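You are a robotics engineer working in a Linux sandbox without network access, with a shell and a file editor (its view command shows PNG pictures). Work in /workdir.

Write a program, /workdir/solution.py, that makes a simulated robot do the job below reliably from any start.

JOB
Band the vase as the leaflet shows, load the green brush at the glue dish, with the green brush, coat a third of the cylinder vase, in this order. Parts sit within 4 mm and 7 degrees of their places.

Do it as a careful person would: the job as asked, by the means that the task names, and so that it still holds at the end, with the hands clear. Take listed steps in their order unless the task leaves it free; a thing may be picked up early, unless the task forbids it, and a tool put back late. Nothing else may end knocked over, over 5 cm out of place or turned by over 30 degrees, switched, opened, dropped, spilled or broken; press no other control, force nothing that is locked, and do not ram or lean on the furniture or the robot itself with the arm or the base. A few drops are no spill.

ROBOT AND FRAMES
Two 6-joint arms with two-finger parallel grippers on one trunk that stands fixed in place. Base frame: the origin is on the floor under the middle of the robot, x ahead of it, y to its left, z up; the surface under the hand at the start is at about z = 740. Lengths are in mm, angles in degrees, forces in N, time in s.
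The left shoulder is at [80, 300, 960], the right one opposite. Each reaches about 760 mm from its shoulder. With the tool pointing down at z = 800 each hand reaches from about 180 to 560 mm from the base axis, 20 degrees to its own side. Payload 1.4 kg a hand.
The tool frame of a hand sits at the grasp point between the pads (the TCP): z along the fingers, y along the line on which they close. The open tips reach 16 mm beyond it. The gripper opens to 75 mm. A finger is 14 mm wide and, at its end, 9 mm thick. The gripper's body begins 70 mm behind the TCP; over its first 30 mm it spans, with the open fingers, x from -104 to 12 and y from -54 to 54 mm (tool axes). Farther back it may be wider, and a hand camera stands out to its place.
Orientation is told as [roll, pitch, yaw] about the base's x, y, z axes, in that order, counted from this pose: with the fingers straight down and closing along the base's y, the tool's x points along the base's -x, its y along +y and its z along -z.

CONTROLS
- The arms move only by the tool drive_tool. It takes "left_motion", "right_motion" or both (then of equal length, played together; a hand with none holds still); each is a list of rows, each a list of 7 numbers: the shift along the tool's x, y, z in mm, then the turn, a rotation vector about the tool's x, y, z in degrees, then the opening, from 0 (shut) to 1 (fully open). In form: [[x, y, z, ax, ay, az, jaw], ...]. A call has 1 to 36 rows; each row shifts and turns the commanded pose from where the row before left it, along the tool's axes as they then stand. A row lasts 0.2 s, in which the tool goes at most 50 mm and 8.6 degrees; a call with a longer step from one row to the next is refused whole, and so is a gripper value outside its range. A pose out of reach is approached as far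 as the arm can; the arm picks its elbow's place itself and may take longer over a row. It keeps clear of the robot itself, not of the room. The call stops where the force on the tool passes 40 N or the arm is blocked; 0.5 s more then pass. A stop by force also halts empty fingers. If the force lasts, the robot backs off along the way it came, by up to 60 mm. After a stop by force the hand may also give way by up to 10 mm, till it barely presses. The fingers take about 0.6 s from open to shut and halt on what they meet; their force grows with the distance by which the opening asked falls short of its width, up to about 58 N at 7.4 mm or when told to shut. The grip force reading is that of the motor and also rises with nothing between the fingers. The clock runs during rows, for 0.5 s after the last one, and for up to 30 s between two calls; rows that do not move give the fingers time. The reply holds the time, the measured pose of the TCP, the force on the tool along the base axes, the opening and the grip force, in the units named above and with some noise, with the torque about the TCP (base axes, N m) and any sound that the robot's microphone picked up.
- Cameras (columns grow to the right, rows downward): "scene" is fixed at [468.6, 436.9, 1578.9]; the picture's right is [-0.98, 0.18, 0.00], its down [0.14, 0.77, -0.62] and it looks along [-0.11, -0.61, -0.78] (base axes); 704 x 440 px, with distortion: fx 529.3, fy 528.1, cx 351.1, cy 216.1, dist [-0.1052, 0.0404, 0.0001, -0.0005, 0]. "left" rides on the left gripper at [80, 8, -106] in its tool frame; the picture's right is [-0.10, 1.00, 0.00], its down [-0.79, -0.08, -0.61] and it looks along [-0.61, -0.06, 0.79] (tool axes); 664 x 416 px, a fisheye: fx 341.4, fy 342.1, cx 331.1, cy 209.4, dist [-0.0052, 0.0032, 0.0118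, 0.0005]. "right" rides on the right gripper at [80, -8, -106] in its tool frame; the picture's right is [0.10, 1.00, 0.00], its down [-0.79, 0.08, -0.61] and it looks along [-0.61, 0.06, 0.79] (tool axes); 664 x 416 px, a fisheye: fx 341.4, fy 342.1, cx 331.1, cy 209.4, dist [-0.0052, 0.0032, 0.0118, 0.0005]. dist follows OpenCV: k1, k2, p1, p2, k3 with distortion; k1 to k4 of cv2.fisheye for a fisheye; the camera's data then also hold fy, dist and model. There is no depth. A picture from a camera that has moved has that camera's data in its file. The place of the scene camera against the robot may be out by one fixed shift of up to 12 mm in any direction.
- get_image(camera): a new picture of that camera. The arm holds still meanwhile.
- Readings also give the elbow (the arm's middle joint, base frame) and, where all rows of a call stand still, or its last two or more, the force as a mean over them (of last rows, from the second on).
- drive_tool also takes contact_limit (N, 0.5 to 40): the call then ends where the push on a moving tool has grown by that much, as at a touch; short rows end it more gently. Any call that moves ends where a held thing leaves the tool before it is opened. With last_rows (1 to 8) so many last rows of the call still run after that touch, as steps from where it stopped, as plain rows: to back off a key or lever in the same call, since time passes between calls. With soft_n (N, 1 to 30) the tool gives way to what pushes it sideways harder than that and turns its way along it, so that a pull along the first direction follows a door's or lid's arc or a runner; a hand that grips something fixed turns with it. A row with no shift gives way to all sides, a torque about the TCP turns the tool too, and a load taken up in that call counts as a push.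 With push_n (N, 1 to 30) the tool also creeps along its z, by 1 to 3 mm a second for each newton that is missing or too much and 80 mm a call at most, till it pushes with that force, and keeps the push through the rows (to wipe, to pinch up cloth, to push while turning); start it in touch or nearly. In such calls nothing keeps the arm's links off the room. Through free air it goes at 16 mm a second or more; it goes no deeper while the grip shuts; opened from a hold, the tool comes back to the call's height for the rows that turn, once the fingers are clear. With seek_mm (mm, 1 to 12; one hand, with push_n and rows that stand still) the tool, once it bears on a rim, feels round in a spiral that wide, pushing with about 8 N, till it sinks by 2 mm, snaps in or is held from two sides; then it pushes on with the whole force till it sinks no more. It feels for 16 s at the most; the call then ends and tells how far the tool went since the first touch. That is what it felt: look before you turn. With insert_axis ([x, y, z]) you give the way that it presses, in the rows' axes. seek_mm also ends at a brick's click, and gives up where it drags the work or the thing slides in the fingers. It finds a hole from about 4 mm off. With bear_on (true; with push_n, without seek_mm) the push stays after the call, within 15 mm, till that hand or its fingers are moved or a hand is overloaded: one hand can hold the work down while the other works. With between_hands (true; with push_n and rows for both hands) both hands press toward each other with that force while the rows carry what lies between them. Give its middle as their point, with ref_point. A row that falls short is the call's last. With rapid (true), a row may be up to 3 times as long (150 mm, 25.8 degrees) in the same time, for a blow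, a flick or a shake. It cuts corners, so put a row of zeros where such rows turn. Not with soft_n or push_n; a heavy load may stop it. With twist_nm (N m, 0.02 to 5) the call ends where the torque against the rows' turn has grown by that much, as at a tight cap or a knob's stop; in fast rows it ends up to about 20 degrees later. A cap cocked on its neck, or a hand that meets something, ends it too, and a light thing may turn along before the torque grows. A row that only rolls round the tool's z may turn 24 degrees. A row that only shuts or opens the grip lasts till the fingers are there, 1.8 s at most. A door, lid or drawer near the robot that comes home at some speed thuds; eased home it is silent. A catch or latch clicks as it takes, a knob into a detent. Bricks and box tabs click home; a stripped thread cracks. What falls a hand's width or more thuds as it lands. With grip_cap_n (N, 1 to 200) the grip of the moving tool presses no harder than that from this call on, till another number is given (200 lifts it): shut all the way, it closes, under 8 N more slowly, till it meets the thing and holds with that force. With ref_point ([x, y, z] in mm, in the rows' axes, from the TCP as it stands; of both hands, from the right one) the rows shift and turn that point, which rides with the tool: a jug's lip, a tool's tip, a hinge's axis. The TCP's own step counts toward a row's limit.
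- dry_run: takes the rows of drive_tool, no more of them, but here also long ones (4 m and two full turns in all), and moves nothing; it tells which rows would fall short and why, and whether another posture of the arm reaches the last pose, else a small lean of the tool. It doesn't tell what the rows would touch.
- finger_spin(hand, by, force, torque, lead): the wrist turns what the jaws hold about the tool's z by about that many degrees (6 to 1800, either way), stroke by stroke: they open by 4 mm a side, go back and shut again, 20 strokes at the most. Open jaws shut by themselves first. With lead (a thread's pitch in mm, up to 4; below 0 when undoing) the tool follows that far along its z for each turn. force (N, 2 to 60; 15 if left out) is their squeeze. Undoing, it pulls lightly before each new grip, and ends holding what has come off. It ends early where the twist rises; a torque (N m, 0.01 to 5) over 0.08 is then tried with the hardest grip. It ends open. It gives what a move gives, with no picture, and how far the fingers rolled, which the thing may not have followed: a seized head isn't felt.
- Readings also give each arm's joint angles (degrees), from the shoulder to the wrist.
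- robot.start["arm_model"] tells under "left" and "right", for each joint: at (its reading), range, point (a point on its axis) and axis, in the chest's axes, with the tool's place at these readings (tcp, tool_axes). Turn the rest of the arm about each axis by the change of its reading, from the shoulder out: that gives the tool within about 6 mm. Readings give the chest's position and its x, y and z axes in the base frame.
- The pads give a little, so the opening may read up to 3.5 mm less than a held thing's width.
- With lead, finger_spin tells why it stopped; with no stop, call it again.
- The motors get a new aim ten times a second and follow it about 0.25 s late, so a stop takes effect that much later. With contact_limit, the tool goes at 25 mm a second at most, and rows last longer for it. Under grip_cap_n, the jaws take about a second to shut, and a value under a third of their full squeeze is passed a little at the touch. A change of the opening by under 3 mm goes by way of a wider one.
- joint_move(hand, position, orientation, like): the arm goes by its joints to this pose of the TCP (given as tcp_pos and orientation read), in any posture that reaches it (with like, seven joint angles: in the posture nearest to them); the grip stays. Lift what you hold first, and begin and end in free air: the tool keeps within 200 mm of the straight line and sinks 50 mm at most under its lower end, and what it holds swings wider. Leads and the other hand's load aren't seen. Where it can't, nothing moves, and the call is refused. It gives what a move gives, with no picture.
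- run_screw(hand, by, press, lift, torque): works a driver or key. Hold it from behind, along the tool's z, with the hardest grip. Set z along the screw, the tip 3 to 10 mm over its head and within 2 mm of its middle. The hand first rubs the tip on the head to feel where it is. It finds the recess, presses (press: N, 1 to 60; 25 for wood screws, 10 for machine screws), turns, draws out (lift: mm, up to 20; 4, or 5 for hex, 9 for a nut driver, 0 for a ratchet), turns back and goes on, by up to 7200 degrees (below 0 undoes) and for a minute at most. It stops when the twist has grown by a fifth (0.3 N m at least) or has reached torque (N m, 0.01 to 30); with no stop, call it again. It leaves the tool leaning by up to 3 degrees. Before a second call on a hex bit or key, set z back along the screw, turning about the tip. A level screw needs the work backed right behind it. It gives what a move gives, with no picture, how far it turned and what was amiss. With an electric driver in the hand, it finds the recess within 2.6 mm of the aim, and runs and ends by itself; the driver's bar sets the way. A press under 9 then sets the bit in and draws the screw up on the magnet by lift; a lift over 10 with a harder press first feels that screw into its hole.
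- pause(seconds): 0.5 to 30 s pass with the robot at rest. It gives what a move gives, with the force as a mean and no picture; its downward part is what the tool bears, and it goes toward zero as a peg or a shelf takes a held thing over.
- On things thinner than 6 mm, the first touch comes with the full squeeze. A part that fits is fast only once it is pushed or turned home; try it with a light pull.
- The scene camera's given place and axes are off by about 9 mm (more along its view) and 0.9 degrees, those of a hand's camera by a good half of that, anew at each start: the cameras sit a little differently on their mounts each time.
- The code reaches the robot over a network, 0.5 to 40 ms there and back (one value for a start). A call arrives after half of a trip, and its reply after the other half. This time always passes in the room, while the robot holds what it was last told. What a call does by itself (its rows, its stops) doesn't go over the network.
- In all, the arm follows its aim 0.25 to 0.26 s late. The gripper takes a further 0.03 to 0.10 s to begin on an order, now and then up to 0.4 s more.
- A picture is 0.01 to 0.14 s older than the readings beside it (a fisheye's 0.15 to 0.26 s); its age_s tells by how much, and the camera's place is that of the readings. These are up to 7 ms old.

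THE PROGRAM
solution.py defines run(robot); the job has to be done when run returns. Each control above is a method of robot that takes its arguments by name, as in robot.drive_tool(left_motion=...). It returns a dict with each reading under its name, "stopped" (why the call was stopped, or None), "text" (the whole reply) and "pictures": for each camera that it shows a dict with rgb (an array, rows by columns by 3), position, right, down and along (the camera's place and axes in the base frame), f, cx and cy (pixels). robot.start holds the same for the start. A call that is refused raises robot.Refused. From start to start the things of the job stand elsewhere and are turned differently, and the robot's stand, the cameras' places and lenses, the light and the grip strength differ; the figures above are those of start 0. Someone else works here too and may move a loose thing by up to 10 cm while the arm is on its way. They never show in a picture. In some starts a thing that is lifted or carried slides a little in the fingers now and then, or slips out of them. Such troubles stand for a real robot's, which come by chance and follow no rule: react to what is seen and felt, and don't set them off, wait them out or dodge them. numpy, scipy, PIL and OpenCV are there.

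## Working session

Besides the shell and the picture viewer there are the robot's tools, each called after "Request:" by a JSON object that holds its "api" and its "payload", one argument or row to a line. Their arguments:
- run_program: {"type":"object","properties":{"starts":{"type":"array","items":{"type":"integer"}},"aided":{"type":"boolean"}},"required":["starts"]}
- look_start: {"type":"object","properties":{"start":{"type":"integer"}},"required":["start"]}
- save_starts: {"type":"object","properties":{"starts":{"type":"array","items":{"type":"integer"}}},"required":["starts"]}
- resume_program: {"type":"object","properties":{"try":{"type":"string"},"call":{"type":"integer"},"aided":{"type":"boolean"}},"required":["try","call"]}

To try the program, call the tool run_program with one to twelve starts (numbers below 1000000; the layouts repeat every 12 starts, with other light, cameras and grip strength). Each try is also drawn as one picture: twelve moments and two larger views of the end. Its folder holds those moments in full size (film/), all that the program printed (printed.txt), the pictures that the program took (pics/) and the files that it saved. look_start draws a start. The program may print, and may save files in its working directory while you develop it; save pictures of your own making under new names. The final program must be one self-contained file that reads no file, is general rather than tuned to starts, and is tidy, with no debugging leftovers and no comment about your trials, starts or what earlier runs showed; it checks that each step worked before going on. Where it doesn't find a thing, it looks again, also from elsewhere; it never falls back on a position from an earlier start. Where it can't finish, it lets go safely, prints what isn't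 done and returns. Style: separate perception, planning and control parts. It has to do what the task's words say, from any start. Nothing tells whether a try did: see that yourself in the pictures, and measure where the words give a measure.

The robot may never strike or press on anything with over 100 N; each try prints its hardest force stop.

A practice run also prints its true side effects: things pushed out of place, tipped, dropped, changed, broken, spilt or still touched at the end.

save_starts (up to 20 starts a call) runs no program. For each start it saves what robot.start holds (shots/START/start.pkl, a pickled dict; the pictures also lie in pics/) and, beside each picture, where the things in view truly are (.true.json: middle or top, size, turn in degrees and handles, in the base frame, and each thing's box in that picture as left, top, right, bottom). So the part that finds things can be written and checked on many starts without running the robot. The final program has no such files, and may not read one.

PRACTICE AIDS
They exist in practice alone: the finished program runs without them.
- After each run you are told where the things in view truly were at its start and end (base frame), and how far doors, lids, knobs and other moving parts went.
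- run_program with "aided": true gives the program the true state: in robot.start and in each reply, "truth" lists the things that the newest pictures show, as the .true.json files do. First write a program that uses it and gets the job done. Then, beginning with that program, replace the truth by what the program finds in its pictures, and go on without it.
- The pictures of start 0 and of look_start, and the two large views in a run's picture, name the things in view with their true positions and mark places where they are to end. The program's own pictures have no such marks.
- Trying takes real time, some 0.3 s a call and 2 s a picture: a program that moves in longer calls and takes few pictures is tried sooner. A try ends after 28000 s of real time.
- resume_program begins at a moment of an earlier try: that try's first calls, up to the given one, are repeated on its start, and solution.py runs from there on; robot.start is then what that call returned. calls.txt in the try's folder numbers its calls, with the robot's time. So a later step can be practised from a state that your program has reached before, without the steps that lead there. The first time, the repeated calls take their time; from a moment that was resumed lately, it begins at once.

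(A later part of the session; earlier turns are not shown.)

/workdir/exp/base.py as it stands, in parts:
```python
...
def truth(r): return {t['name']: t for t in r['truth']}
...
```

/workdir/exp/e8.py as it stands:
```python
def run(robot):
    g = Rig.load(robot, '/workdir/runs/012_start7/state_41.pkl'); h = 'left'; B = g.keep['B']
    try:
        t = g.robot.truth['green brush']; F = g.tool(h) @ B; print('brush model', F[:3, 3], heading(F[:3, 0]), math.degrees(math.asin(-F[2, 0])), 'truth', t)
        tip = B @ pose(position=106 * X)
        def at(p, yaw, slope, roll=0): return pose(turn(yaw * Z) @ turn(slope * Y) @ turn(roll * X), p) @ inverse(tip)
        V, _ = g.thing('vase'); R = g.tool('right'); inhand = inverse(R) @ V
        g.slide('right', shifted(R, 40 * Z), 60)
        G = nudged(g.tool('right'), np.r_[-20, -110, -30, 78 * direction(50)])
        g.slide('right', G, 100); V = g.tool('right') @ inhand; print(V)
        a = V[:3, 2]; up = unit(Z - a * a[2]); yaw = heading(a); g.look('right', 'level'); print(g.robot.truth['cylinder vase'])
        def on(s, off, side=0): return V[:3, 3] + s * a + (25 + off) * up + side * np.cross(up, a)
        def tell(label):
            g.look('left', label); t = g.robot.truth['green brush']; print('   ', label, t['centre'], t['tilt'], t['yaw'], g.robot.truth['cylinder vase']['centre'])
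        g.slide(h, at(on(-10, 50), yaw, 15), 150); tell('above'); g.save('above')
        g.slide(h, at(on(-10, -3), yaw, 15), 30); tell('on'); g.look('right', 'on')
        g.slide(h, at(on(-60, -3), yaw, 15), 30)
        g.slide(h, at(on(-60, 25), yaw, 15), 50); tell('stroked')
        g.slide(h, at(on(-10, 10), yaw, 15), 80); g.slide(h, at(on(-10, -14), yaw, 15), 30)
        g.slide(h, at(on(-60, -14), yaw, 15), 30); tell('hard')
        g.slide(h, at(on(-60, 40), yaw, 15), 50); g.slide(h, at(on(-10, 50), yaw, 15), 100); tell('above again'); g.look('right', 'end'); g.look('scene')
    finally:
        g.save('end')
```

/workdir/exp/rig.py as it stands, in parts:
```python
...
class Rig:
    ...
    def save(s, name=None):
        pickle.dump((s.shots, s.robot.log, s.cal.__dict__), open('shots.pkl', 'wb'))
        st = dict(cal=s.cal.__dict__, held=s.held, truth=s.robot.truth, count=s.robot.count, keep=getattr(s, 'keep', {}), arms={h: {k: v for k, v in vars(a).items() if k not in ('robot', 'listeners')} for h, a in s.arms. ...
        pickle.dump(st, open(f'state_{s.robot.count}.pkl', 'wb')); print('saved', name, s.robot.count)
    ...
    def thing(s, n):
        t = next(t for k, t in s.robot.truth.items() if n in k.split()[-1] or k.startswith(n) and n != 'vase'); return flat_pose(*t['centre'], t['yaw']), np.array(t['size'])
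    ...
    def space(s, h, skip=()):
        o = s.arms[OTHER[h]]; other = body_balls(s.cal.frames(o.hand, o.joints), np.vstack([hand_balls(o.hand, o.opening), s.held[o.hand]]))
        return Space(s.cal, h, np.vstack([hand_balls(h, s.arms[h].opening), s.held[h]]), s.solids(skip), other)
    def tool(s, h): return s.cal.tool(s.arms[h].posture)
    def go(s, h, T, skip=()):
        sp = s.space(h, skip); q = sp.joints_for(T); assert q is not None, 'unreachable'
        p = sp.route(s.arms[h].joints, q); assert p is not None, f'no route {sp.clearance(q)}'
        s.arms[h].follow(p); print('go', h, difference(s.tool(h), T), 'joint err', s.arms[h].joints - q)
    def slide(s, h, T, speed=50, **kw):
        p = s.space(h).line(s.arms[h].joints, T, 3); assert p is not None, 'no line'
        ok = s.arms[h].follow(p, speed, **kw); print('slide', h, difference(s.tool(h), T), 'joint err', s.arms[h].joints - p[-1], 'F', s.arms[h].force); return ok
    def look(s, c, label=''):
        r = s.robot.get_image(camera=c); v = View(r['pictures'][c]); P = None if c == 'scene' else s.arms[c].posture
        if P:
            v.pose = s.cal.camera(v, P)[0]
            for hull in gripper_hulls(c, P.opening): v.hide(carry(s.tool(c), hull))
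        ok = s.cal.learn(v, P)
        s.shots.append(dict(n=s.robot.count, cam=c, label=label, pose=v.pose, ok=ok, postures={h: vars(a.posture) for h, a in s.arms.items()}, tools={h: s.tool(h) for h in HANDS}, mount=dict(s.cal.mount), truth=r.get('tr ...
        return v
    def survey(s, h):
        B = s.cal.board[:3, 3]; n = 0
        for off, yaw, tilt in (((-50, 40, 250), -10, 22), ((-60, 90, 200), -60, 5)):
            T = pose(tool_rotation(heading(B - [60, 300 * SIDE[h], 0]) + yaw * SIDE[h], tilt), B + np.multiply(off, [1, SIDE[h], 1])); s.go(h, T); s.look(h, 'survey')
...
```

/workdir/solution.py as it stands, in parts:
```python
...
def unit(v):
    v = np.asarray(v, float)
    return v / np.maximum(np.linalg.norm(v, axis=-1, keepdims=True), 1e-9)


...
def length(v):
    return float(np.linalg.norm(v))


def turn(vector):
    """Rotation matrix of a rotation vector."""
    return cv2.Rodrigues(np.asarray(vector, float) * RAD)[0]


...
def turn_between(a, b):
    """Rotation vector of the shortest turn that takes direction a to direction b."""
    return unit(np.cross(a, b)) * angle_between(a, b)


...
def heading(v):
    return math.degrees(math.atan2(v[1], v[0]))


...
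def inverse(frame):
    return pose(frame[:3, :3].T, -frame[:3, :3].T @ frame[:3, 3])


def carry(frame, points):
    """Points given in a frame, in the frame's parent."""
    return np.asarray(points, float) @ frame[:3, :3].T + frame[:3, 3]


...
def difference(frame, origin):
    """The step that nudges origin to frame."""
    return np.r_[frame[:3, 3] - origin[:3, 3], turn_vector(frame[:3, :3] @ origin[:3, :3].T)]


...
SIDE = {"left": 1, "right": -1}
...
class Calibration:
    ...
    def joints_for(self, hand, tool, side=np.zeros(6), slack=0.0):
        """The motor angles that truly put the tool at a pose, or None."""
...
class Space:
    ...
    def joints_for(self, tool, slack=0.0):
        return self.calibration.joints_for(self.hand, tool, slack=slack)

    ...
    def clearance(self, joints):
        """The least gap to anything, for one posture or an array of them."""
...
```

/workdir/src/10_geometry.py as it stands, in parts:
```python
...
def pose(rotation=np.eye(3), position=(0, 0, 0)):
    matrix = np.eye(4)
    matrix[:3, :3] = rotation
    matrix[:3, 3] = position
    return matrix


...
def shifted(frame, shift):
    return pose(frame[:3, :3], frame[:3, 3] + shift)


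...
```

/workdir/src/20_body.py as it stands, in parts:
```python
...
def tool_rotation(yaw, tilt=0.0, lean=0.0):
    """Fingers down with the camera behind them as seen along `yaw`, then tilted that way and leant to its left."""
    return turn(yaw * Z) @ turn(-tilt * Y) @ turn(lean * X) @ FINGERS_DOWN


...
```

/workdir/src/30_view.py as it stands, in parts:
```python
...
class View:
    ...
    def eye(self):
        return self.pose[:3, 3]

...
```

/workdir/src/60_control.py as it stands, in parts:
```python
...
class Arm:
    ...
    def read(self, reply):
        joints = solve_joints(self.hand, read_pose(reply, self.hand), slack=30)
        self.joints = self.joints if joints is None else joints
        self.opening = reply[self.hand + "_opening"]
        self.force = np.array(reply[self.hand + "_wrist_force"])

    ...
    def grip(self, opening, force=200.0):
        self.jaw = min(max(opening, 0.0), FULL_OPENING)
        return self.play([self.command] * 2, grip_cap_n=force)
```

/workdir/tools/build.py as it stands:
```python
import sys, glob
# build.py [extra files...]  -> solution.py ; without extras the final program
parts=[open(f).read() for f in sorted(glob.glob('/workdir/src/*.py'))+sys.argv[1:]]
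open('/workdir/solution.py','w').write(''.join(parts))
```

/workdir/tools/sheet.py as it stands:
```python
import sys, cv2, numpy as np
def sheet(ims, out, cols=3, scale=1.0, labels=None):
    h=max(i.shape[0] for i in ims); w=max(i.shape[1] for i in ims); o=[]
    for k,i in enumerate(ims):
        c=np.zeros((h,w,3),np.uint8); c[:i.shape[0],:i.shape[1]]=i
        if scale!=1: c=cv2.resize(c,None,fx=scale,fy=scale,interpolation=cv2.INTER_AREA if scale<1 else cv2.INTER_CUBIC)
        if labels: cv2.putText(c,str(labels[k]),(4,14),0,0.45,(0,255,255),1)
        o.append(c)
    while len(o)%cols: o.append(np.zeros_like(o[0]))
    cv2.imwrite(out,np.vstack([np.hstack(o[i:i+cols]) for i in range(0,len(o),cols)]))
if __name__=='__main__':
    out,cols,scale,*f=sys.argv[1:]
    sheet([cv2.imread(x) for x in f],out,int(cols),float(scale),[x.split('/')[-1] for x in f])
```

View /workdir/viz/a.png

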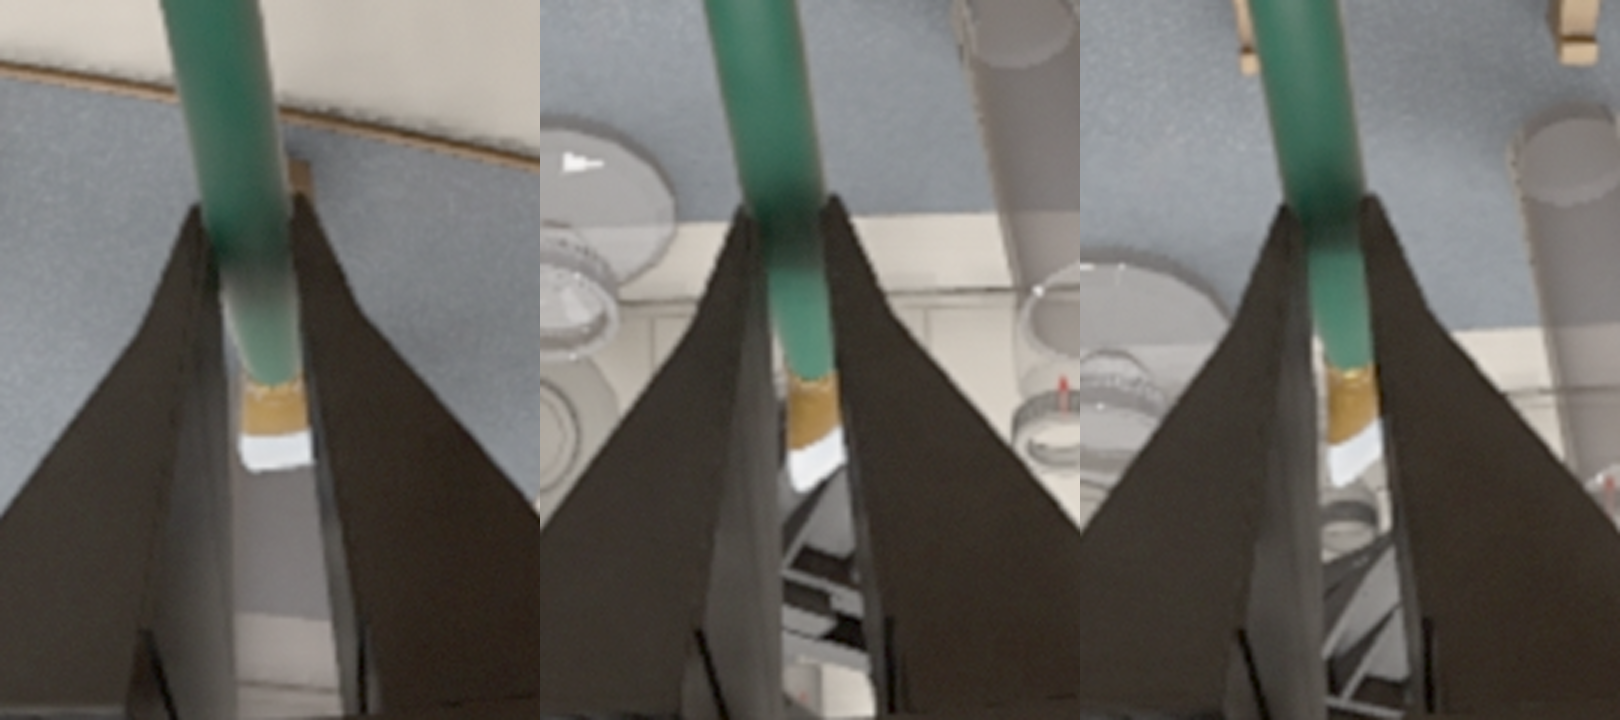

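```bash
cd /workdir && python - <<'E'
s=open('exp/e8.py').read()
s=s.replace("""        V, _ = g.thing('vase'); R = g.tool('right'); inhand""","""        r = g.arms['right']; r.read(robot.start); r.command = r.joints; g.robot.count = 42; r.grip(75); g.look('right', 'lost')
        V, _ = g.thing('vase'); c = V[:3, 3] * [1, 1, 0]; G = pose(tool_rotation(39, 45), c + 862 * Z) @ pose(position=(5, 0, 5))
        g.slide('right', G @ pose(position=-50 * Z), 80); g.slide('right', G, 40); r.grip(0, 200); print('opening', r.opening); g.look('right', 'holding')
        V, _ = g.thing('vase'); R = g.tool('right'); inhand""")
s=s.replace("g.slide('right', shifted(R, 40 * Z), 60)","assert g.slide('right', shifted(R, 40 * Z), 40)").replace("on(-10, 50), yaw, 15), 150)","on(-10, 50), yaw, 15), 100)")
open('exp/e8.py','w').write(s)
E
python tools/build.py exp/rig.py exp/e8.py
```

```text
(no output)
```

Request:
{"api": "resume_program", "payload": {
  "try": "013_start7",
  "call": 42,
  "aided": true
}}

```text
start 7: the program ran to its end; ended at 102 s after 26 calls; force stops 0; side effects: dressed vase is still touched; dressed leaflet is still touched; dressed brush is still touched; picture: runs/014_start7/film.png
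truly, at the start (base frame, mm): glass pedestal middle [437.0, -150.0, 780.0], turned -127.0 degrees; cylinder vase middle [508.0, 60.0, 820.0], turned 118.0 degrees; wide rhinestone band middle [311.0, -85.0, 758.0], turned -135.0 degrees; lipped rhinestone band middle [346.0, -225.0, 753.0], turned -23.0 degrees; green brush middle [330.0, 69.0, 746.0], turned -138.0 degrees; glue dish middle [626.0, 211.0, 753.0], turned 42.0 degrees; vase leaflet middle [628.0, -203.0, 873.0], turned -135.0 degrees; vase project board middle [445.0, -14.0, 756.0], turned -135.0 degrees; teal ribbon spool middle [354.0, -714.0, 754.0], turned -135.0 degrees
truly, at the end (base frame, mm): glass pedestal middle [437.0, -150.0, 780.0], turned -127.0 degrees; cylinder vase middle [458.0, -33.0, 840.0], turned 95.0 degrees; wide rhinestone band middle [311.0, -85.0, 758.0], turned -135.0 degrees; lipped rhinestone band middle [346.0, -225.0, 753.0], turned -23.0 degrees; green brush middle [352.0, 44.0, 933.0], turned -38.0 degrees; glue dish middle [626.0, 211.0, 753.0], turned 42.0 degrees; vase project board middle [445.0, -14.0, 756.0], turned -135.0 degrees; vase leaflet middle [638.0, -212.0, 873.0], turned -134.0 degrees
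0, 846.0], 'size': [212.0, 21.0, 12.0], 'yaw': -49.0, 'tilt': 28, 'foot_top_z': [797.0, 895.0]}
look 44 right lost True
slide right [-0.09 -3.14 -4.26 -0.66  0.79  0.04] joint err [-0.18  0.44 -0.32  0.8  -0.14 -0.06] F [1.8 1.4 0. ]
slide right [-1.17 -3.33 -0.84 -0.47  0.39  0.07] joint err [-0.06 -0.2   0.27  0.5  -0.   -0.08] F [ 0.2 -0.4 -0.9]
opening 49.3
look 48 right holding True
slide right [ -6.4   -3.54 -13.74  -1.31   1.8   -0.08] joint err [-0.01  0.75  0.73  0.79  0.05  0.02] F [-0.2 -1.3 -3.5]
slide right [10.91  4.87  1.56 -2.28 -5.97  0.37] joint err [ 0.59 -1.02 -1.15 -2.01  3.2  -1.49] F [-1.1 -0.3 -0.7]
[[ -0.04  -0.66   0.75 458.32]
 [  0.42  -0.7   -0.59 -38.05]
 [  0.91   0.29   0.3  841.99]
 [  0.     0.     0.     1.  ]]
look 51 right level False
{'name': 'cylinder vase', 'centre': [457.0, -33.0, 840.0], 'size': [50.0, 50.0, 145.0], 'yaw': 95.0, 'tilt': 72, 'foot_top_z': [788.0, 893.0]}
slide left [-1.14  3.1   0.14 -0.18  0.02 -0.21] joint err [ 0.17 -0.8   1.03 -0.31  0.38  0.26] F [-0.1  0.4 -0.4]
look 53 left above True
    above [350.0, 47.0, 937.0] 10 -38.0 [457.0, -33.0, 840.0]
saved above 53
slide left [-0.14  2.22  1.39  0.13 -0.04 -0.07] joint err [ 0.04 -0.31  0.19  0.14 -0.15  0.07] F [-0.2 -0.4 -0.3]
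look 55 left on True
    on [365.0, 36.0, 887.0] 10 -37.0 [457.0, -33.0, 840.0]
look 56 right on False
slide left [ 2.21  0.06 -0.5   0.26  0.07  0.08] joint err [ 0.03  0.53 -0.66  0.25 -0.04 -0.08] F [ 0.4 -0.4  0.1]
slide left [ 2.3   1.21  0.41 -0.13 -0.43  0.06] joint err [ 0.17 -0.22  0.17 -0.34 -0.02  0.16] F [ 0.6 -1.4 -0.5]
look 59 left stroked True
    stroked [323.0, 69.0, 898.0] 10 -37.0 [457.0, -33.0, 840.0]
slide left [-0.57  0.67 -0.42  0.21 -0.17 -0.13] joint err [ 0.04 -0.13  0.35 -0.1  -0.16  0.3 ] F [-1.2  0.7 -0.6]
slide left [-1.81  1.36  0.78  0.3  -0.06 -0.41] joint err [-0.03 -0.36  0.41  0.07 -0.1   0.14] F [ 0.7  0.2 -0.4]
slide left [ 2.25  0.23  1.51  0.13 -0.1   0.11] joint err [ 0.05  0.17 -0.65  0.38 -0.05 -0.08] F [ 0.3 -0.6  0. ]
look 63 left hard True
    hard [333.0, 61.0, 862.0] 6 -37.0 [458.0, -33.0, 840.0]
slide left [ 2.05  2.34  1.96 -0.2  -0.31  0.27] joint err [ 0.36 -0.43  0.06  0.03  0.1   0.19] F [-0.1 -0.8  0. ]
slide left [ 0.42  1.89 -2.68  0.1  -0.1   0.24] joint err [ 0.05 -0.16  0.89 -0.63 -0.08  0.18] F [-1.2  1.7 -0.6]
look 66 left above again True
    above again [352.0, 44.0, 933.0] 6 -38.0 [458.0, -33.0, 840.0]
look 67 right end False
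look 68 scene  True
saved end 68
```

```bash
cd /workdir && python tools/sheet.py viz/a.png 3 0.9 $(ls runs/014_start7/pics/*left.png) $(ls runs/014_start7/pics/*right.png | tail -3) $(ls runs/014_start7/pics/*scene.png)
```

```text
(no output)
```

View /workdir/viz/a.png

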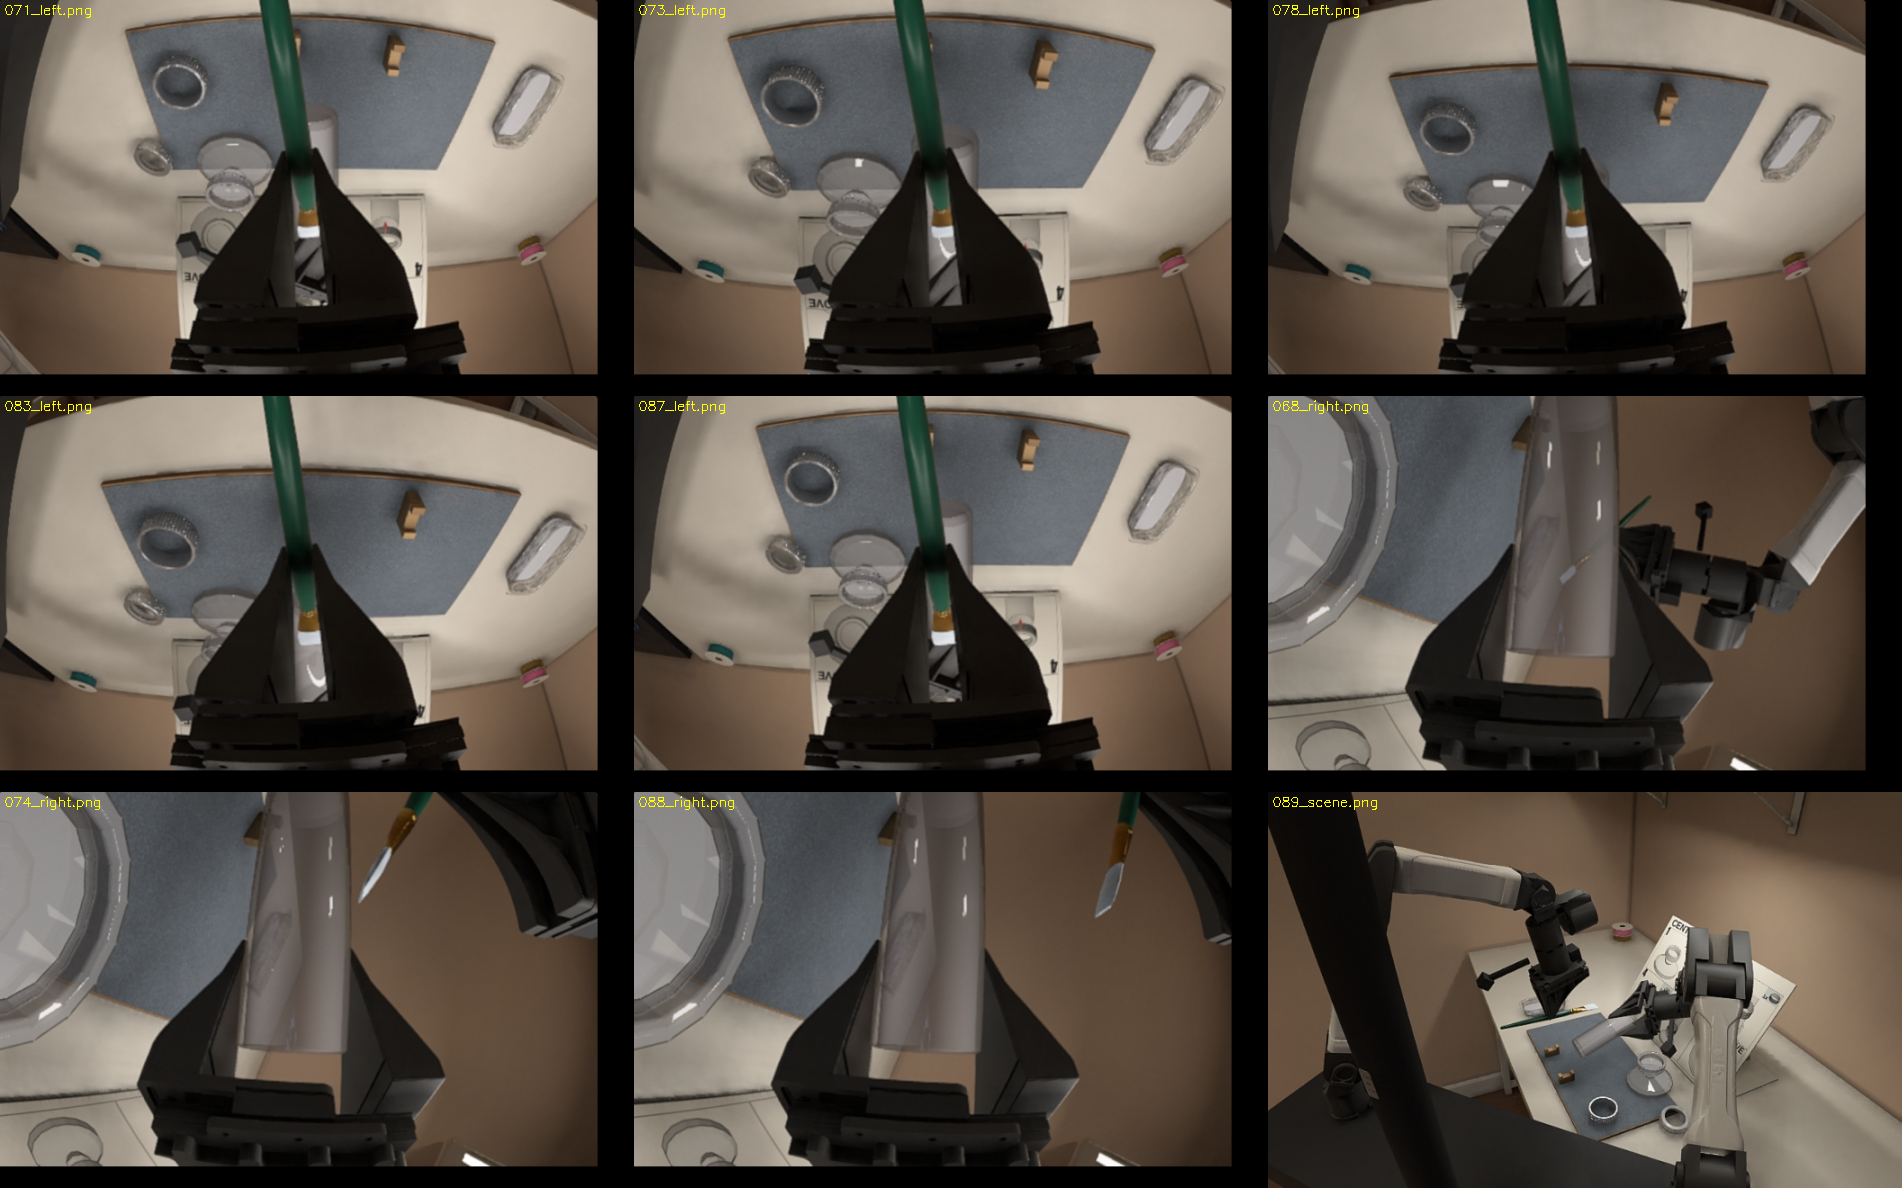

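```bash
cd /workdir && python - <<'E'
import cv2, numpy as np
def diff(a,b,box):
    A=cv2.imread(a).astype(np.float32);B=cv2.imread(b).astype(np.float32)
    x,y,w,h=box
    W=np.eye(2,3,dtype=np.float32)
    g=lambda I:cv2.cvtColor(I,cv2.COLOR_BGR2GRAY)[y:y+h,x:x+w]
    _,W=cv2.findTransformECC(g(A),g(B),W,cv2.MOTION_EUCLIDEAN)
    A=A[y:y+h,x:x+w];B=cv2.warpAffine(B[y:y+h,x:x+w],W,(w,h),flags=cv2.INTER_LINEAR|cv2.WARP_INVERSE_MAP)
    D=cv2.GaussianBlur(B-A,(0,0),1); print(W, A[40:240,50:130].mean((0,1)),B[40:240,50:130].mean((0,1)))
    return np.hstack([A*1.5,B*1.5,128+D*12]).clip(0,255).astype(np.uint8)
o=diff('runs/014_start7/pics/074_right.png','runs/014_start7/pics/088_right.png',(230,0,190,320))
cv2.imwrite('viz/a.png',cv2.resize(o,None,fx=3,fy=3))
E
```

```text
[[ 1.0000000e+00 -1.4316975e-04  4.1672930e-02]
 [ 1.4316975e-04  1.0000000e+00 -1.8325459e-02]] [82.84062 87.20069 95.10781] [80.10245 84.34298 92.03243]
```

View /workdir/viz/a.png

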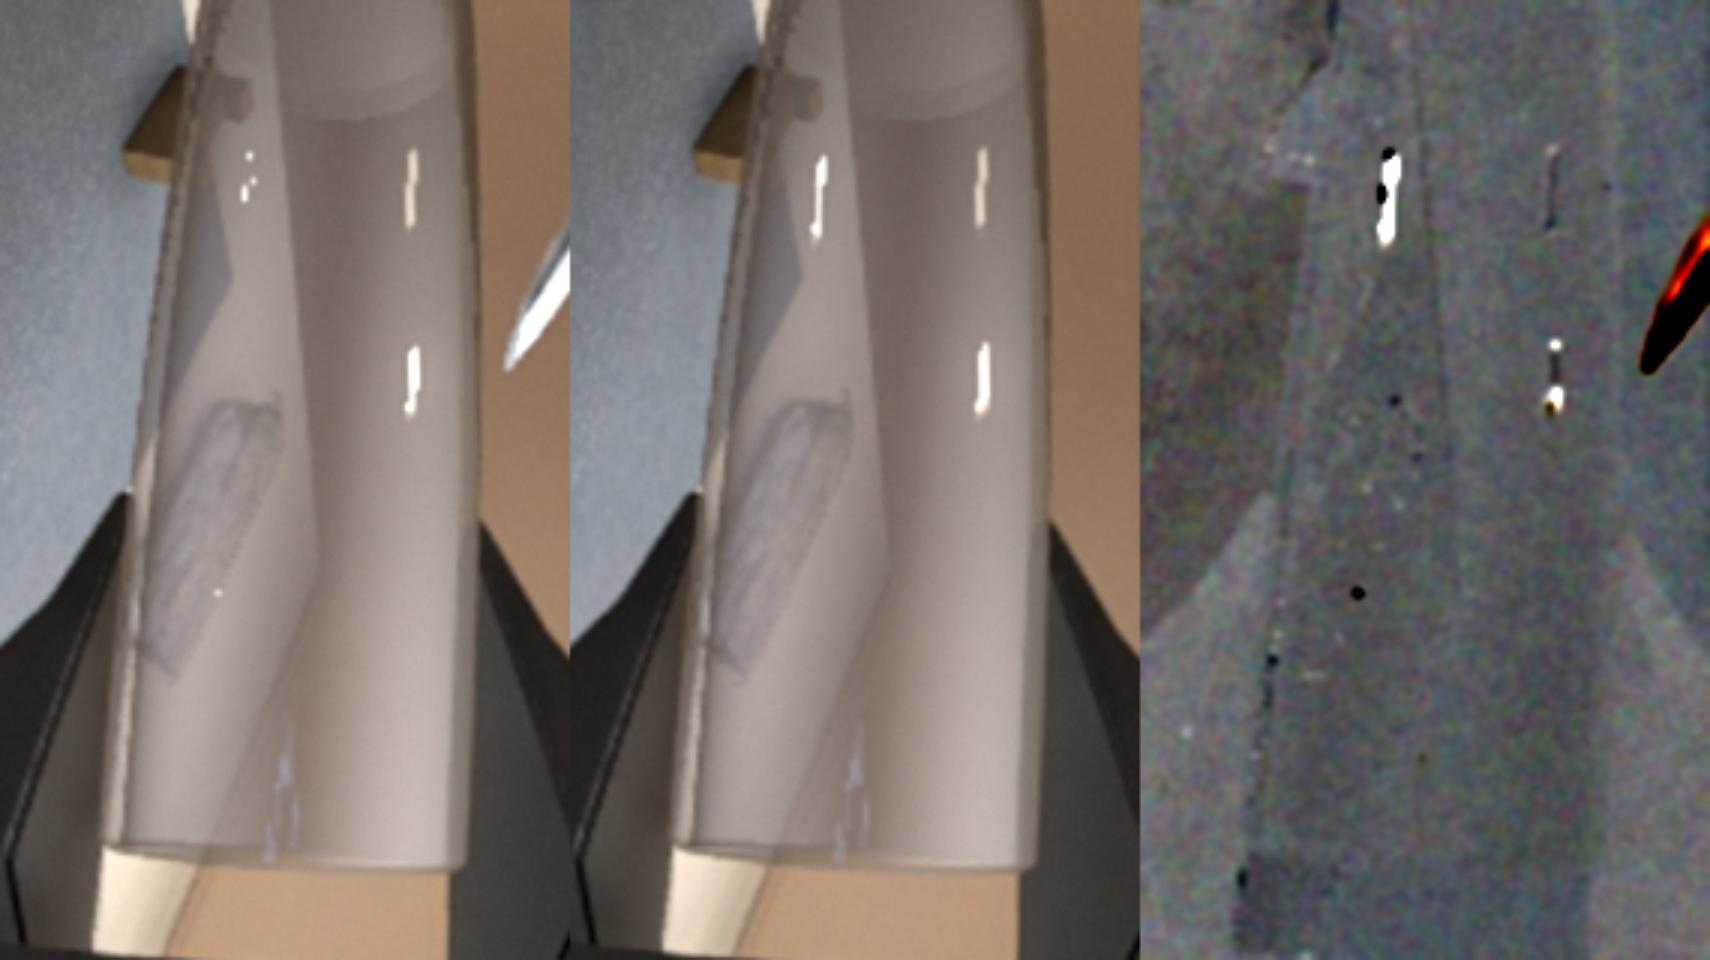

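```bash
cd /workdir
cat > exp/e9.py <<'E'
def grasp_for(g, h, centre, tilt, dyaw=0):
    return pose(tool_rotation(heading(centre - [60, 300 * SIDE[h], 0]) + dyaw, tilt), centre)
def exact(g, h, T, n=2, speed=30):
    for _ in range(n):
        if length(difference(g.tool(h), T)[:3]) < 1.2: break
        g.slide(h, T, speed)
def tell(g, name):
    t = next(t for k, t in g.robot.truth.items() if name in k and 'board' not in k and 'leaflet' not in k); print('     ', t['name'], t['centre'], t['tilt'], t['foot_top_z']); return t
def pick(g, h, name, height, tilt):
    F, size = g.thing(name); c = F[:3, 3] + (height - size[2] / 2) * Z; G = grasp_for(g, h, c, tilt)
    g.go(h, shifted(G, 55 * Z) @ pose(position=-15 * Z), [name]); g.look(h, 'above ' + name)
    F, size = g.thing(name); c = F[:3, 3] + (height - size[2] / 2) * Z; G = grasp_for(g, h, c, tilt)
    g.slide(h, G, 60); g.arms[h].grip(0, 200); print('opening', g.arms[h].opening)
    g.slide(h, shifted(g.tool(h), 30 * Z), 50); g.look(h, 'holding ' + name); tell(g, name)
    F, size = g.thing(name); H = inverse(g.tool(h)) @ shifted(F, -size[2] / 2 * Z)
    n = max(int(size[2] / 25), 1); g.held[h] = np.c_[carry(H, np.linspace(25, size[2] - 20, n)[:, None] * Z if n > 1 else [[0, 0, 25]]), np.full(n, size[0] / 2)]
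    return H
def carried(g, h, H, foot, tilt_vec=np.zeros(3)):
    T = g.tool(h); P = T @ H; dy = heading(foot - [60, 300 * SIDE[h], 0]) - heading(T[:3, 1]) + 90
    up = turn(turn_between(P[:3, 2], Z))
    return pose(turn(tilt_vec) @ turn(dy * Z) @ up @ P[:3, :3], foot) @ inverse(H)
def mate(g, h, name, H, mouth, sign, depth, alpha=9):
    u = unit((mouth - [60, 300 * SIDE[h], 0]) * [1, 1, 0]); tv = np.cross(Z, u) * alpha; o = 2 * sign * u
    g.slide(h, shifted(g.tool(h), (mouth[2] + 25 - (g.tool(h) @ H)[2, 3]) * Z), 120)
    g.slide(h, carried(g, h, H, mouth + 25 * Z), 120); g.look(h, 'hover ' + name); t = tell(g, name); print('   model', carry(g.tool(h) @ H, t['size'][2] / 2 * Z))
    A = carried(g, h, H, mouth + o + 10 * Z, tv); g.slide(h, A, 30); exact(g, h, A); g.look(h, 'tilted ' + name); tell(g, name); g.save('tilted ' + name)
    g.slide(h, shifted(A, -10 * Z), 15, learn=False); g.look(h, 'dipped ' + name); tell(g, name); tell(g, 'vase'); tell(g, 'pedestal')
    g.slide(h, carried(g, h, H, mouth - 0.5 * o - 3 * Z, tv / 2), 15, learn=False)
    g.slide(h, carried(g, h, H, mouth - 10 * Z), 15, learn=False); g.look(h, 'in ' + name); t = tell(g, name); tell(g, 'vase'); tell(g, 'pedestal')
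    assert t['centre'][2] - t['size'][2] / 2 < mouth[2] - 4, 'not in'
    g.slide(h, carried(g, h, H, mouth - depth * Z), 30, learn=False); g.look(h, 'home ' + name); tell(g, name)
    g.arms[h].grip(75); g.held[h] = np.zeros((0, 4)); g.look(h, 'released ' + name); tell(g, name); tell(g, 'vase'); tell(g, 'pedestal')
    g.slide(h, shifted(g.tool(h) @ pose(position=-65 * Z), -25 * u), 80); g.look(h, 'left ' + name); tell(g, name); g.save('done ' + name)
def run(robot):
    g = Rig(robot); h = 'right'
    try:
        g.look('scene'); g.survey(h)
        H = pick(g, h, 'pedestal', 64, 20)
        g.slide(h, carried(g, h, H, np.array([440, -120, 770.])), 80); g.slide(h, carried(g, h, H, np.array([440, -120, 746.])), 30, learn=False)
        g.arms[h].grip(75); g.held[h] = np.zeros((0, 4)); g.slide(h, shifted(g.tool(h), 60 * Z), 100); g.look(h, 'pedestal set'); tell(g, 'pedestal'); g.save('pedestal')
        H = pick(g, h, 'vase', 118, 35); F, _ = g.thing('pedestal'); mate(g, h, 'vase', H, F[:3, 3] + 32 * Z, -1, 15)
        H = pick(g, h, 'wide', 20, 35); g.slide(h, shifted(g.tool(h), [-20, -20, 0]), 100); F, _ = g.thing('vase'); mate(g, h, 'wide', H, F[:3, 3] + 72.5 * Z, 1, 78)
        H = pick(g, h, 'lipped', 19, 35); F, _ = g.thing('vase'); mate(g, h, 'lipped', H, F[:3, 3] + 72.5 * Z, 1, 15)
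        g.look('scene')
    finally:
        g.save('end')
E
python tools/build.py exp/rig.py exp/e9.py && sed -i "s/assert t\['centre'\]/assert 1 or t['centre']/" solution.py && python tools/fake.py 9 | grep -v "^slide\|^look\|^   " | tail -20;  python tools/build.py exp/rig.py exp/e9.py
```

```text
go right [ 0.1   0.16  3.71  0.3  -0.4   0.02] joint err [ 0.11 -0.39 -0.24  0.16 -0.19 -0.2 ]
go right [-1.22 -1.38 -5.09 -0.55  0.75 -0.14] joint err [-0.17  0.6   0.35  0.08  0.27 -0.1 ]
go right [ 1.6   0.79 -1.02 -0.04 -0.21 -0.14] joint err [-0.08  0.36 -0.28 -0.28  0.27  0.35]
opening 0.0
saved pedestal 16
go right [ 0.3  -0.58 -6.16 -0.33  0.49 -0.06] joint err [ 0.08  0.74 -0.13  0.09  0.13 -0.21]
opening 0.0
saved end 22Traceback (most recent call last):
  File "/workdir/tools/fake.py", line 28, in <module>
    run(f); print('time', f.t, 'calls', f.calls, 'pics', f.pics)
    ~~~^^^
  File "<string>", line 951, in run
  File "<string>", line 934, in mate
  File "<string>", line 896, in slide
AssertionError: no line
```

```bash
cd /workdir && python - <<'E'
s=open('exp/e9.py').read()
s=s.replace("def pick(g, h, name, height, tilt):","def pick(g, h, name, height, tilt, dyaw=0):").replace("G = grasp_for(g, h, c, tilt)","G = grasp_for(g, h, c, tilt, dyaw)")
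s=s.replace("    g.slide(h, G, 60); g.arms","    sp = g.space(h, [name]); print('clearance', sp.clearance(sp.joints_for(G)))\n    g.slide(h, G, 60); g.arms")
s=s.replace("g.slide(h, shifted(g.tool(h), (mouth[2] + 25 - (g.tool(h) @ H)[2, 3]) * Z), 120)","g.slide(h, shifted(g.tool(h), (mouth[2] + 25 - (g.tool(h) @ H)[2, 3]) * Z - 35 * u), 120)")
s=s.replace("'lipped', 19, 35)","'lipped', 19, 35, -30)").replace(" g.slide(h, shifted(g.tool(h), [-20, -20, 0]), 100);","")
open('exp/e9.py','w').write(s)
E
python tools/build.py exp/rig.py exp/e9.py && sed -i "s/assert t\['centre'\]/assert 1 or t['centre']/" solution.py && python tools/fake.py 9 2>&1| grep -v "^slide\|^look\|^   " | tail -20;  python tools/build.py exp/rig.py exp/e9.py
```

```text
go right [-1.22 -1.38 -5.09 -0.55  0.75 -0.14] joint err [-0.17  0.6   0.35  0.08  0.27 -0.1 ]
go right [ 1.6   0.79 -1.02 -0.04 -0.21 -0.14] joint err [-0.08  0.36 -0.28 -0.28  0.27  0.35]
clearance 16.067601777233666
opening 0.0
saved pedestal 16
go right [ 0.3  -0.58 -6.16 -0.33  0.49 -0.06] joint err [ 0.08  0.74 -0.13  0.09  0.13 -0.21]
clearance 66.21713093499942
opening 0.0
saved tilted vase 29
saved done vase 40
go right [-0.03 -0.57 -0.53 -0.07 -0.02 -0.17] joint err [ 0.11 -0.    0.11 -0.19  0.24 -0.08]
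clearance 3.983140794749943
opening 0.0
saved end 47
Traceback (most recent call last):
  File "/workdir/tools/fake.py", line 28, in <module>
  File "<string>", line 953, in run
  File "<string>", line 936, in mate
  File "<string>", line 896, in slide
AssertionError: no line
```

```bash
cd /workdir && python - <<'E'
s=open('exp/e9.py').read()
s=s.replace("""    g.slide(h, shifted(g.tool(h), (mouth[2] + 25 - (g.tool(h) @ H)[2, 3]) * Z - 35 * u), 120)
    g.slide(h, carried(g, h, H, mouth + 25 * Z), 120);""","""    g.go(h, carried(g, h, H, mouth + 25 * Z), [name]);""")
open('exp/e9.py','w').write(s)
E
python tools/build.py exp/rig.py exp/e9.py && sed -i "s/assert t\['centre'\]/assert 1 or t['centre']/" solution.py && python tools/fake.py 9 2>&1| grep -v "^slide\|^look\|^   " | tail -12;  python tools/build.py exp/rig.py exp/e9.py
```

```text
saved tilted vase 28
saved done vase 39
go right [-0.04 -0.19 -0.35  0.04 -0.01 -0.12] joint err [ 0.11 -0.02  0.11 -0.23  0.13 -0.1 ]
clearance 3.983140794749943
opening 0.0
saved end 45
Traceback (most recent call last):
  File "/workdir/tools/fake.py", line 28, in <module>
  File "<string>", line 952, in run
  File "<string>", line 935, in mate
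  File "<string>", line 892, in go
AssertionError: unreachable
```

Request:
{"api": "run_program", "payload": {
  "starts": [9],
  "aided": true
}}

```text
start 9: the program crashed; ended at 77 s after 56 calls; force stops 0; side effects: dressed cuff is still touched; picture: runs/015_start9/film.png
truly, at the start (base frame, mm): glass pedestal middle [512.0, -98.0, 780.0], turned 177.0 degrees; cylinder vase middle [573.0, 2.0, 820.0], turned -138.0 degrees; wide rhinestone band middle [317.0, -116.0, 758.0], turned -41.0 degrees; lipped rhinestone band middle [392.0, -202.0, 756.0], turned -46.0 degrees; green brush middle [449.0, 5.0, 771.0], turned -138.0 degrees; glue dish middle [734.0, 169.0, 753.0], turned -82.0 degrees; vase project board middle [493.0, -62.0, 756.0], turned -138.0 degrees; vase leaflet middle [688.0, -264.0, 873.0], turned -145.0 degrees
truly, at the end (base frame, mm): glass pedestal middle [438.0, -124.0, 780.0], turned 178.0 degrees; cylinder vase middle [437.0, -124.0, 870.0], turned -143.0 degrees; wide rhinestone band middle [439.0, -119.0, 954.0], turned -52.0 degrees; lipped rhinestone band middle [392.0, -201.0, 756.0], turned -46.0 degrees; green brush middle [449.0, 6.0, 771.0], turned -138.0 degrees; glue dish middle [734.0, 169.0, 753.0], turned -82.0 degrees; vase project board middle [493.0, -62.0, 756.0], turned -138.0 degrees; vase leaflet middle [688.0, -264.0, 873.0], turned -145.0 degrees
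 -0.2 ] joint err [-0.07 -0.34  0.24  0.14 -0.05 -0.11] F [-0.5 -0.1  0.5]
opening 55.6
slide right [ 4.11  3.06  2.82  0.66 -0.91  0.05] joint err [-0.14 -0.09 -0.24 -0.77 -0.06 -0.06] F [-0.1  0.7 -0.7]
look 45 right holding wide True
      wide rhinestone band [322.0, -115.0, 790.0] 1 [780.0, 801.0]
go right [-0.58  2.88 -0.05  0.26  0.42  0.5 ] joint err [ 0.05  0.41 -0.51  0.48 -0.43 -0.21]
look 47 right hover wide True
      wide rhinestone band [436.0, -119.0, 976.0] 1 [966.0, 986.0]
   model [ 436.31 -121.    977.43]
slide right [-0.82  1.07  0.85  0.15 -0.22  0.64] joint err [-0.01 -0.26  0.27 -0.16 -0.18 -0.25] F [-0.9 -0.4  0.5]
slide right [-1.    1.42 -0.23  0.1  -0.14  0.44] joint err [ 0.08 -0.17  0.37 -0.25 -0.04  0.01] F [-2.  -0.9 -1.4]
slide right [-0.92  1.26 -0.03  0.1  -0.14  0.44] joint err [ 0.04 -0.17  0.33 -0.21 -0.05 -0.02] F [-1.1 -0.4 -1.4]
look 51 right tilted wide True
      wide rhinestone band [439.0, -119.0, 962.0] 8 [947.0, 977.0]
saved tilted wide 51
slide right [ 0.54  2.14  2.02  0.2  -0.37  0.44] joint err [ 0.07 -0.05 -0.22 -0.18 -0.03  0.  ] F [-0.2  0.2  0.6]
look 53 right dipped wide True
      wide rhinestone band [441.0, -118.0, 954.0] 8 [940.0, 969.0]
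      cylinder vase [437.0, -124.0, 870.0] 0 [798.0, 943.0]
      glass pedestal [438.0, -124.0, 780.0] 0 [748.0, 812.0]
slide right [ 2.29  2.66  4.05  0.28 -0.68  0.37] joint err [ 0.06 -0.05 -0.65 -0.15  0.04  0.03] F [0.7 1.1 1. ]
slide right [ 2.32  2.69 11.91  0.8  -1.74  0.3 ] joint err [ 0.06 -1.22 -0.58 -0.24  0.06  0.05] F [-0.1 -0.1  3.5]
look 56 right in wide True
      wide rhinestone band [439.0, -119.0, 954.0] 3 [943.0, 966.0]
      cylinder vase [437.0, -124.0, 870.0] 0 [798.0, 943.0]
      glass pedestal [438.0, -124.0, 780.0] 0 [748.0, 812.0]
saved end 56
Traceback (most recent call last):
  File "solution.py", line 952, in run
    H = pick(g, h, 'wide', 20, 35); F, _ = g.thing('vase'); mate(g, h, 'wide', H, F[:3, 3] + 72.5 * Z, 1, 78)
                                                            ~~~~^^^^^^^^^^^^^^^^^^^^^^^^^^^^^^^^^^^^^^^^^^^^^
  File "solution.py", line 940, in mate
    assert t['centre'][2] - t['size'][2] / 2 < mouth[2] - 4, 'not in'
           ^^^^^^^^^^^^^^^^^^^^^^^^^^^^^^^^^^^^^^^^^^^^^^^^
AssertionError: not in
```

```bash
cd /workdir; head -62 runs/015_start9/printed.txt | cut -c1-150; ls runs/015_start9/pics | grep png | tr '\n' ' '; python tools/sheet.py viz/a.png 4 0.75 $(ls runs/015_start9/pics/*right.png | tail -n +4)
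```

```text
look 1 scene  True
go right [ 1.92 -0.46 -1.84  0.06 -0.01 -0.52] joint err [-0.03  0.22  0.05 -0.3  -0.01  0.15]
look 3 right survey True
go right [-0.75  1.1  -0.89 -0.33  0.23 -0.03] joint err [ 0.13  0.36 -0.26  0.34  0.11  0.09]
look 5 right survey True
go right [-1.56  0.77  0.77 -0.16  0.33  0.65] joint err [ 0.01  0.11 -0.36  0.59 -0.07 -0.28]
look 7 right above pedestal True
clearance 16.040658628414274
slide right [-3.17 -0.87 -2.33 -0.54  0.54  0.17] joint err [ 0.02  0.14  0.26  0.28  0.16 -0.01] F [0.3 1.3 0.2]
opening 62.0
slide right [ -9.13  -5.02 -20.35  -1.2    2.64  -0.18] joint err [ 0.05  1.79  1.2  -0.03  0.02 -0.  ] F [ 1.3 -0.4 -4.2]
look 11 right holding pedestal True
      glass pedestal [500.0, -103.0, 788.0] 3 [753.0, 824.0]
slide right [-3.12 -3.58 -6.67 -0.5   1.17 -0.33] joint err [-0.15  0.77  0.24  0.16 -0.01  0.26] F [ 0.5  0.7 -4.5]
slide right [-4.13 -3.46  2.19 -0.4   1.27 -0.41] joint err [-0.13 -0.18 -0.33  1.82 -0.11 -0.01] F [ 0.1 -1.3  0.6]
slide right [ 8.99  4.68 13.72  1.21 -2.88  0.27] joint err [-0.03 -1.45 -0.64 -1.01  0.08 -0.  ] F [ 0.3  0.1 -0.8]
look 16 right pedestal set True
      glass pedestal [438.0, -124.0, 780.0] 0 [748.0, 812.0]
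saved pedestal 16
go right [ 3.15 -0.21 10.44  0.56 -1.21 -0.34] joint err [ 0.02 -0.56 -0.74  0.07  0.14 -0.1 ]
look 18 right above vase True
clearance 76.59249999505784
slide right [-1.47 -1.02 -2.07 -0.45  0.35  0.22] joint err [ 0.    0.17  0.02  0.31 -0.03 -0.08] F [ 2.   0.9 -0.3]
opening 49.4
slide right [-1.35 -0.87 -0.96 -0.23  0.38 -0.04] joint err [-0.    0.   -0.04  0.51  0.01 -0.17] F [ 1.6 -0.1 -2.5]
look 22 right holding vase True
      cylinder vase [571.0, 1.0, 849.0] 1 [776.0, 922.0]
go right [-4.63  0.54 -5.2  -0.56  1.43  0.29] joint err [ 0.18  0.5  -0.03  0.95  0.02  0.27]
look 24 right hover vase True
      cylinder vase [431.0, -124.0, 902.0] 2 [829.0, 976.0]
   model [ 431.76 -124.09  903.45]
slide right [-1.47  1.53 -3.7   0.07  0.16  0.2 ] joint err [ 0.09  0.11  0.72 -0.6  -0.08 -0.12] F [-1.4 -0.5 -2.6]
slide right [-1.09  1.1  -1.46 -0.02  0.21  0.51] joint err [ 0.01  0.06  0.15  0.02 -0.17 -0.1 ] F [-0.2  0.4 -1.7]
slide right [-1.06  1.11 -1.39  0.06  0.14  0.53] joint err [-0.01 -0.02  0.26 -0.12 -0.18 -0.12] F [-0.5 -1.1 -2. ]
look 28 right tilted vase True
      cylinder vase [445.0, -119.0, 891.0] 10 [815.0, 968.0]
saved tilted vase 28
slide right [-1.35  1.02 -0.45  0.1   0.04  0.51] joint err [-0.   -0.12  0.33 -0.25 -0.17 -0.1 ] F [-1.1 -0.3 -1.5]
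look 30 right dipped vase True
      cylinder vase [446.0, -118.0, 883.0] 9 [806.0, 959.0]
      cylinder vase [446.0, -118.0, 883.0] 9 [806.0, 959.0]
      glass pedestal [438.0, -124.0, 780.0] 0 [748.0, 812.0]
slide right [-0.97  0.81 -1.13 -0.23  0.41  0.37] joint err [ 0.03  0.27 -0.29  0.38  0.02 -0.01] F [ 2.1  1.6 -1.2]
slide right [-0.75  0.27  0.28 -0.16 -0.08  0.34] joint err [-0.01 -0.18  0.11 -0.04  0.13 -0.08] F [ 0.7  1.  -1.3]
look 33 right in vase True
      cylinder vase [437.0, -124.0, 874.0] 0 [801.0, 947.0]
      cylinder vase [437.0, -124.0, 874.0] 0 [801.0, 947.0]
      glass pedestal [438.0, -124.0, 780.0] 0 [748.0, 812.0]
slide right [-0.99 -0.12  1.6  -0.2  -0.34  0.3 ] joint err [ 0.03 -0.42  0.27 -0.1   0.09 -0.1 ] F [-1.1 -0.2 -1.6]
look 35 right home vase True
      cylinder vase [437.0, -124.0, 871.0] 0 [798.0, 943.0]
look 37 right released vase True
      cylinder vase [437.0, -124.0, 870.0] 0 [798.0, 943.0]
      cylinder vase [437.0, -124.0, 870.0] 0 [798.0, 943.0]
      glass pedestal [438.0, -124.0, 780.0] 0 [748.0, 812.0]
slide right [ 5.07  1.51  7.26  1.04 -1.67 -0.25] joint err [-0.1  -0.65 -0.31 -0.98 -0.08  0.04] F [ 0.9  1.1 -0.4]
look 39 right left vase True
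      cylinder vase [437.0, -124.0, 870.0] 0 [798.0, 943.0]
saved done vase 39
go right [ 1.59 -2.71  1.25 -0.09 -0.15 -0.59] joint err [-0.36 -0.31 -0.01  0.22  0.28  0.18]
look 41 right above wide True
clearance 3.9846612257500738
000_left.png 000_right.png 000_scene.png 001_scene.png 003_right.png 006_right.png 008_right.png 013_right.png 020_right.png 022_right.png 027_right.png 030_right.png 035_right.png 037_right.png 041_right.png 043_right.png 045_right.png 048_right.png 050_right.png 055_right.png 058_right.png 062_right.png 065_right.png 068_right.png 
```

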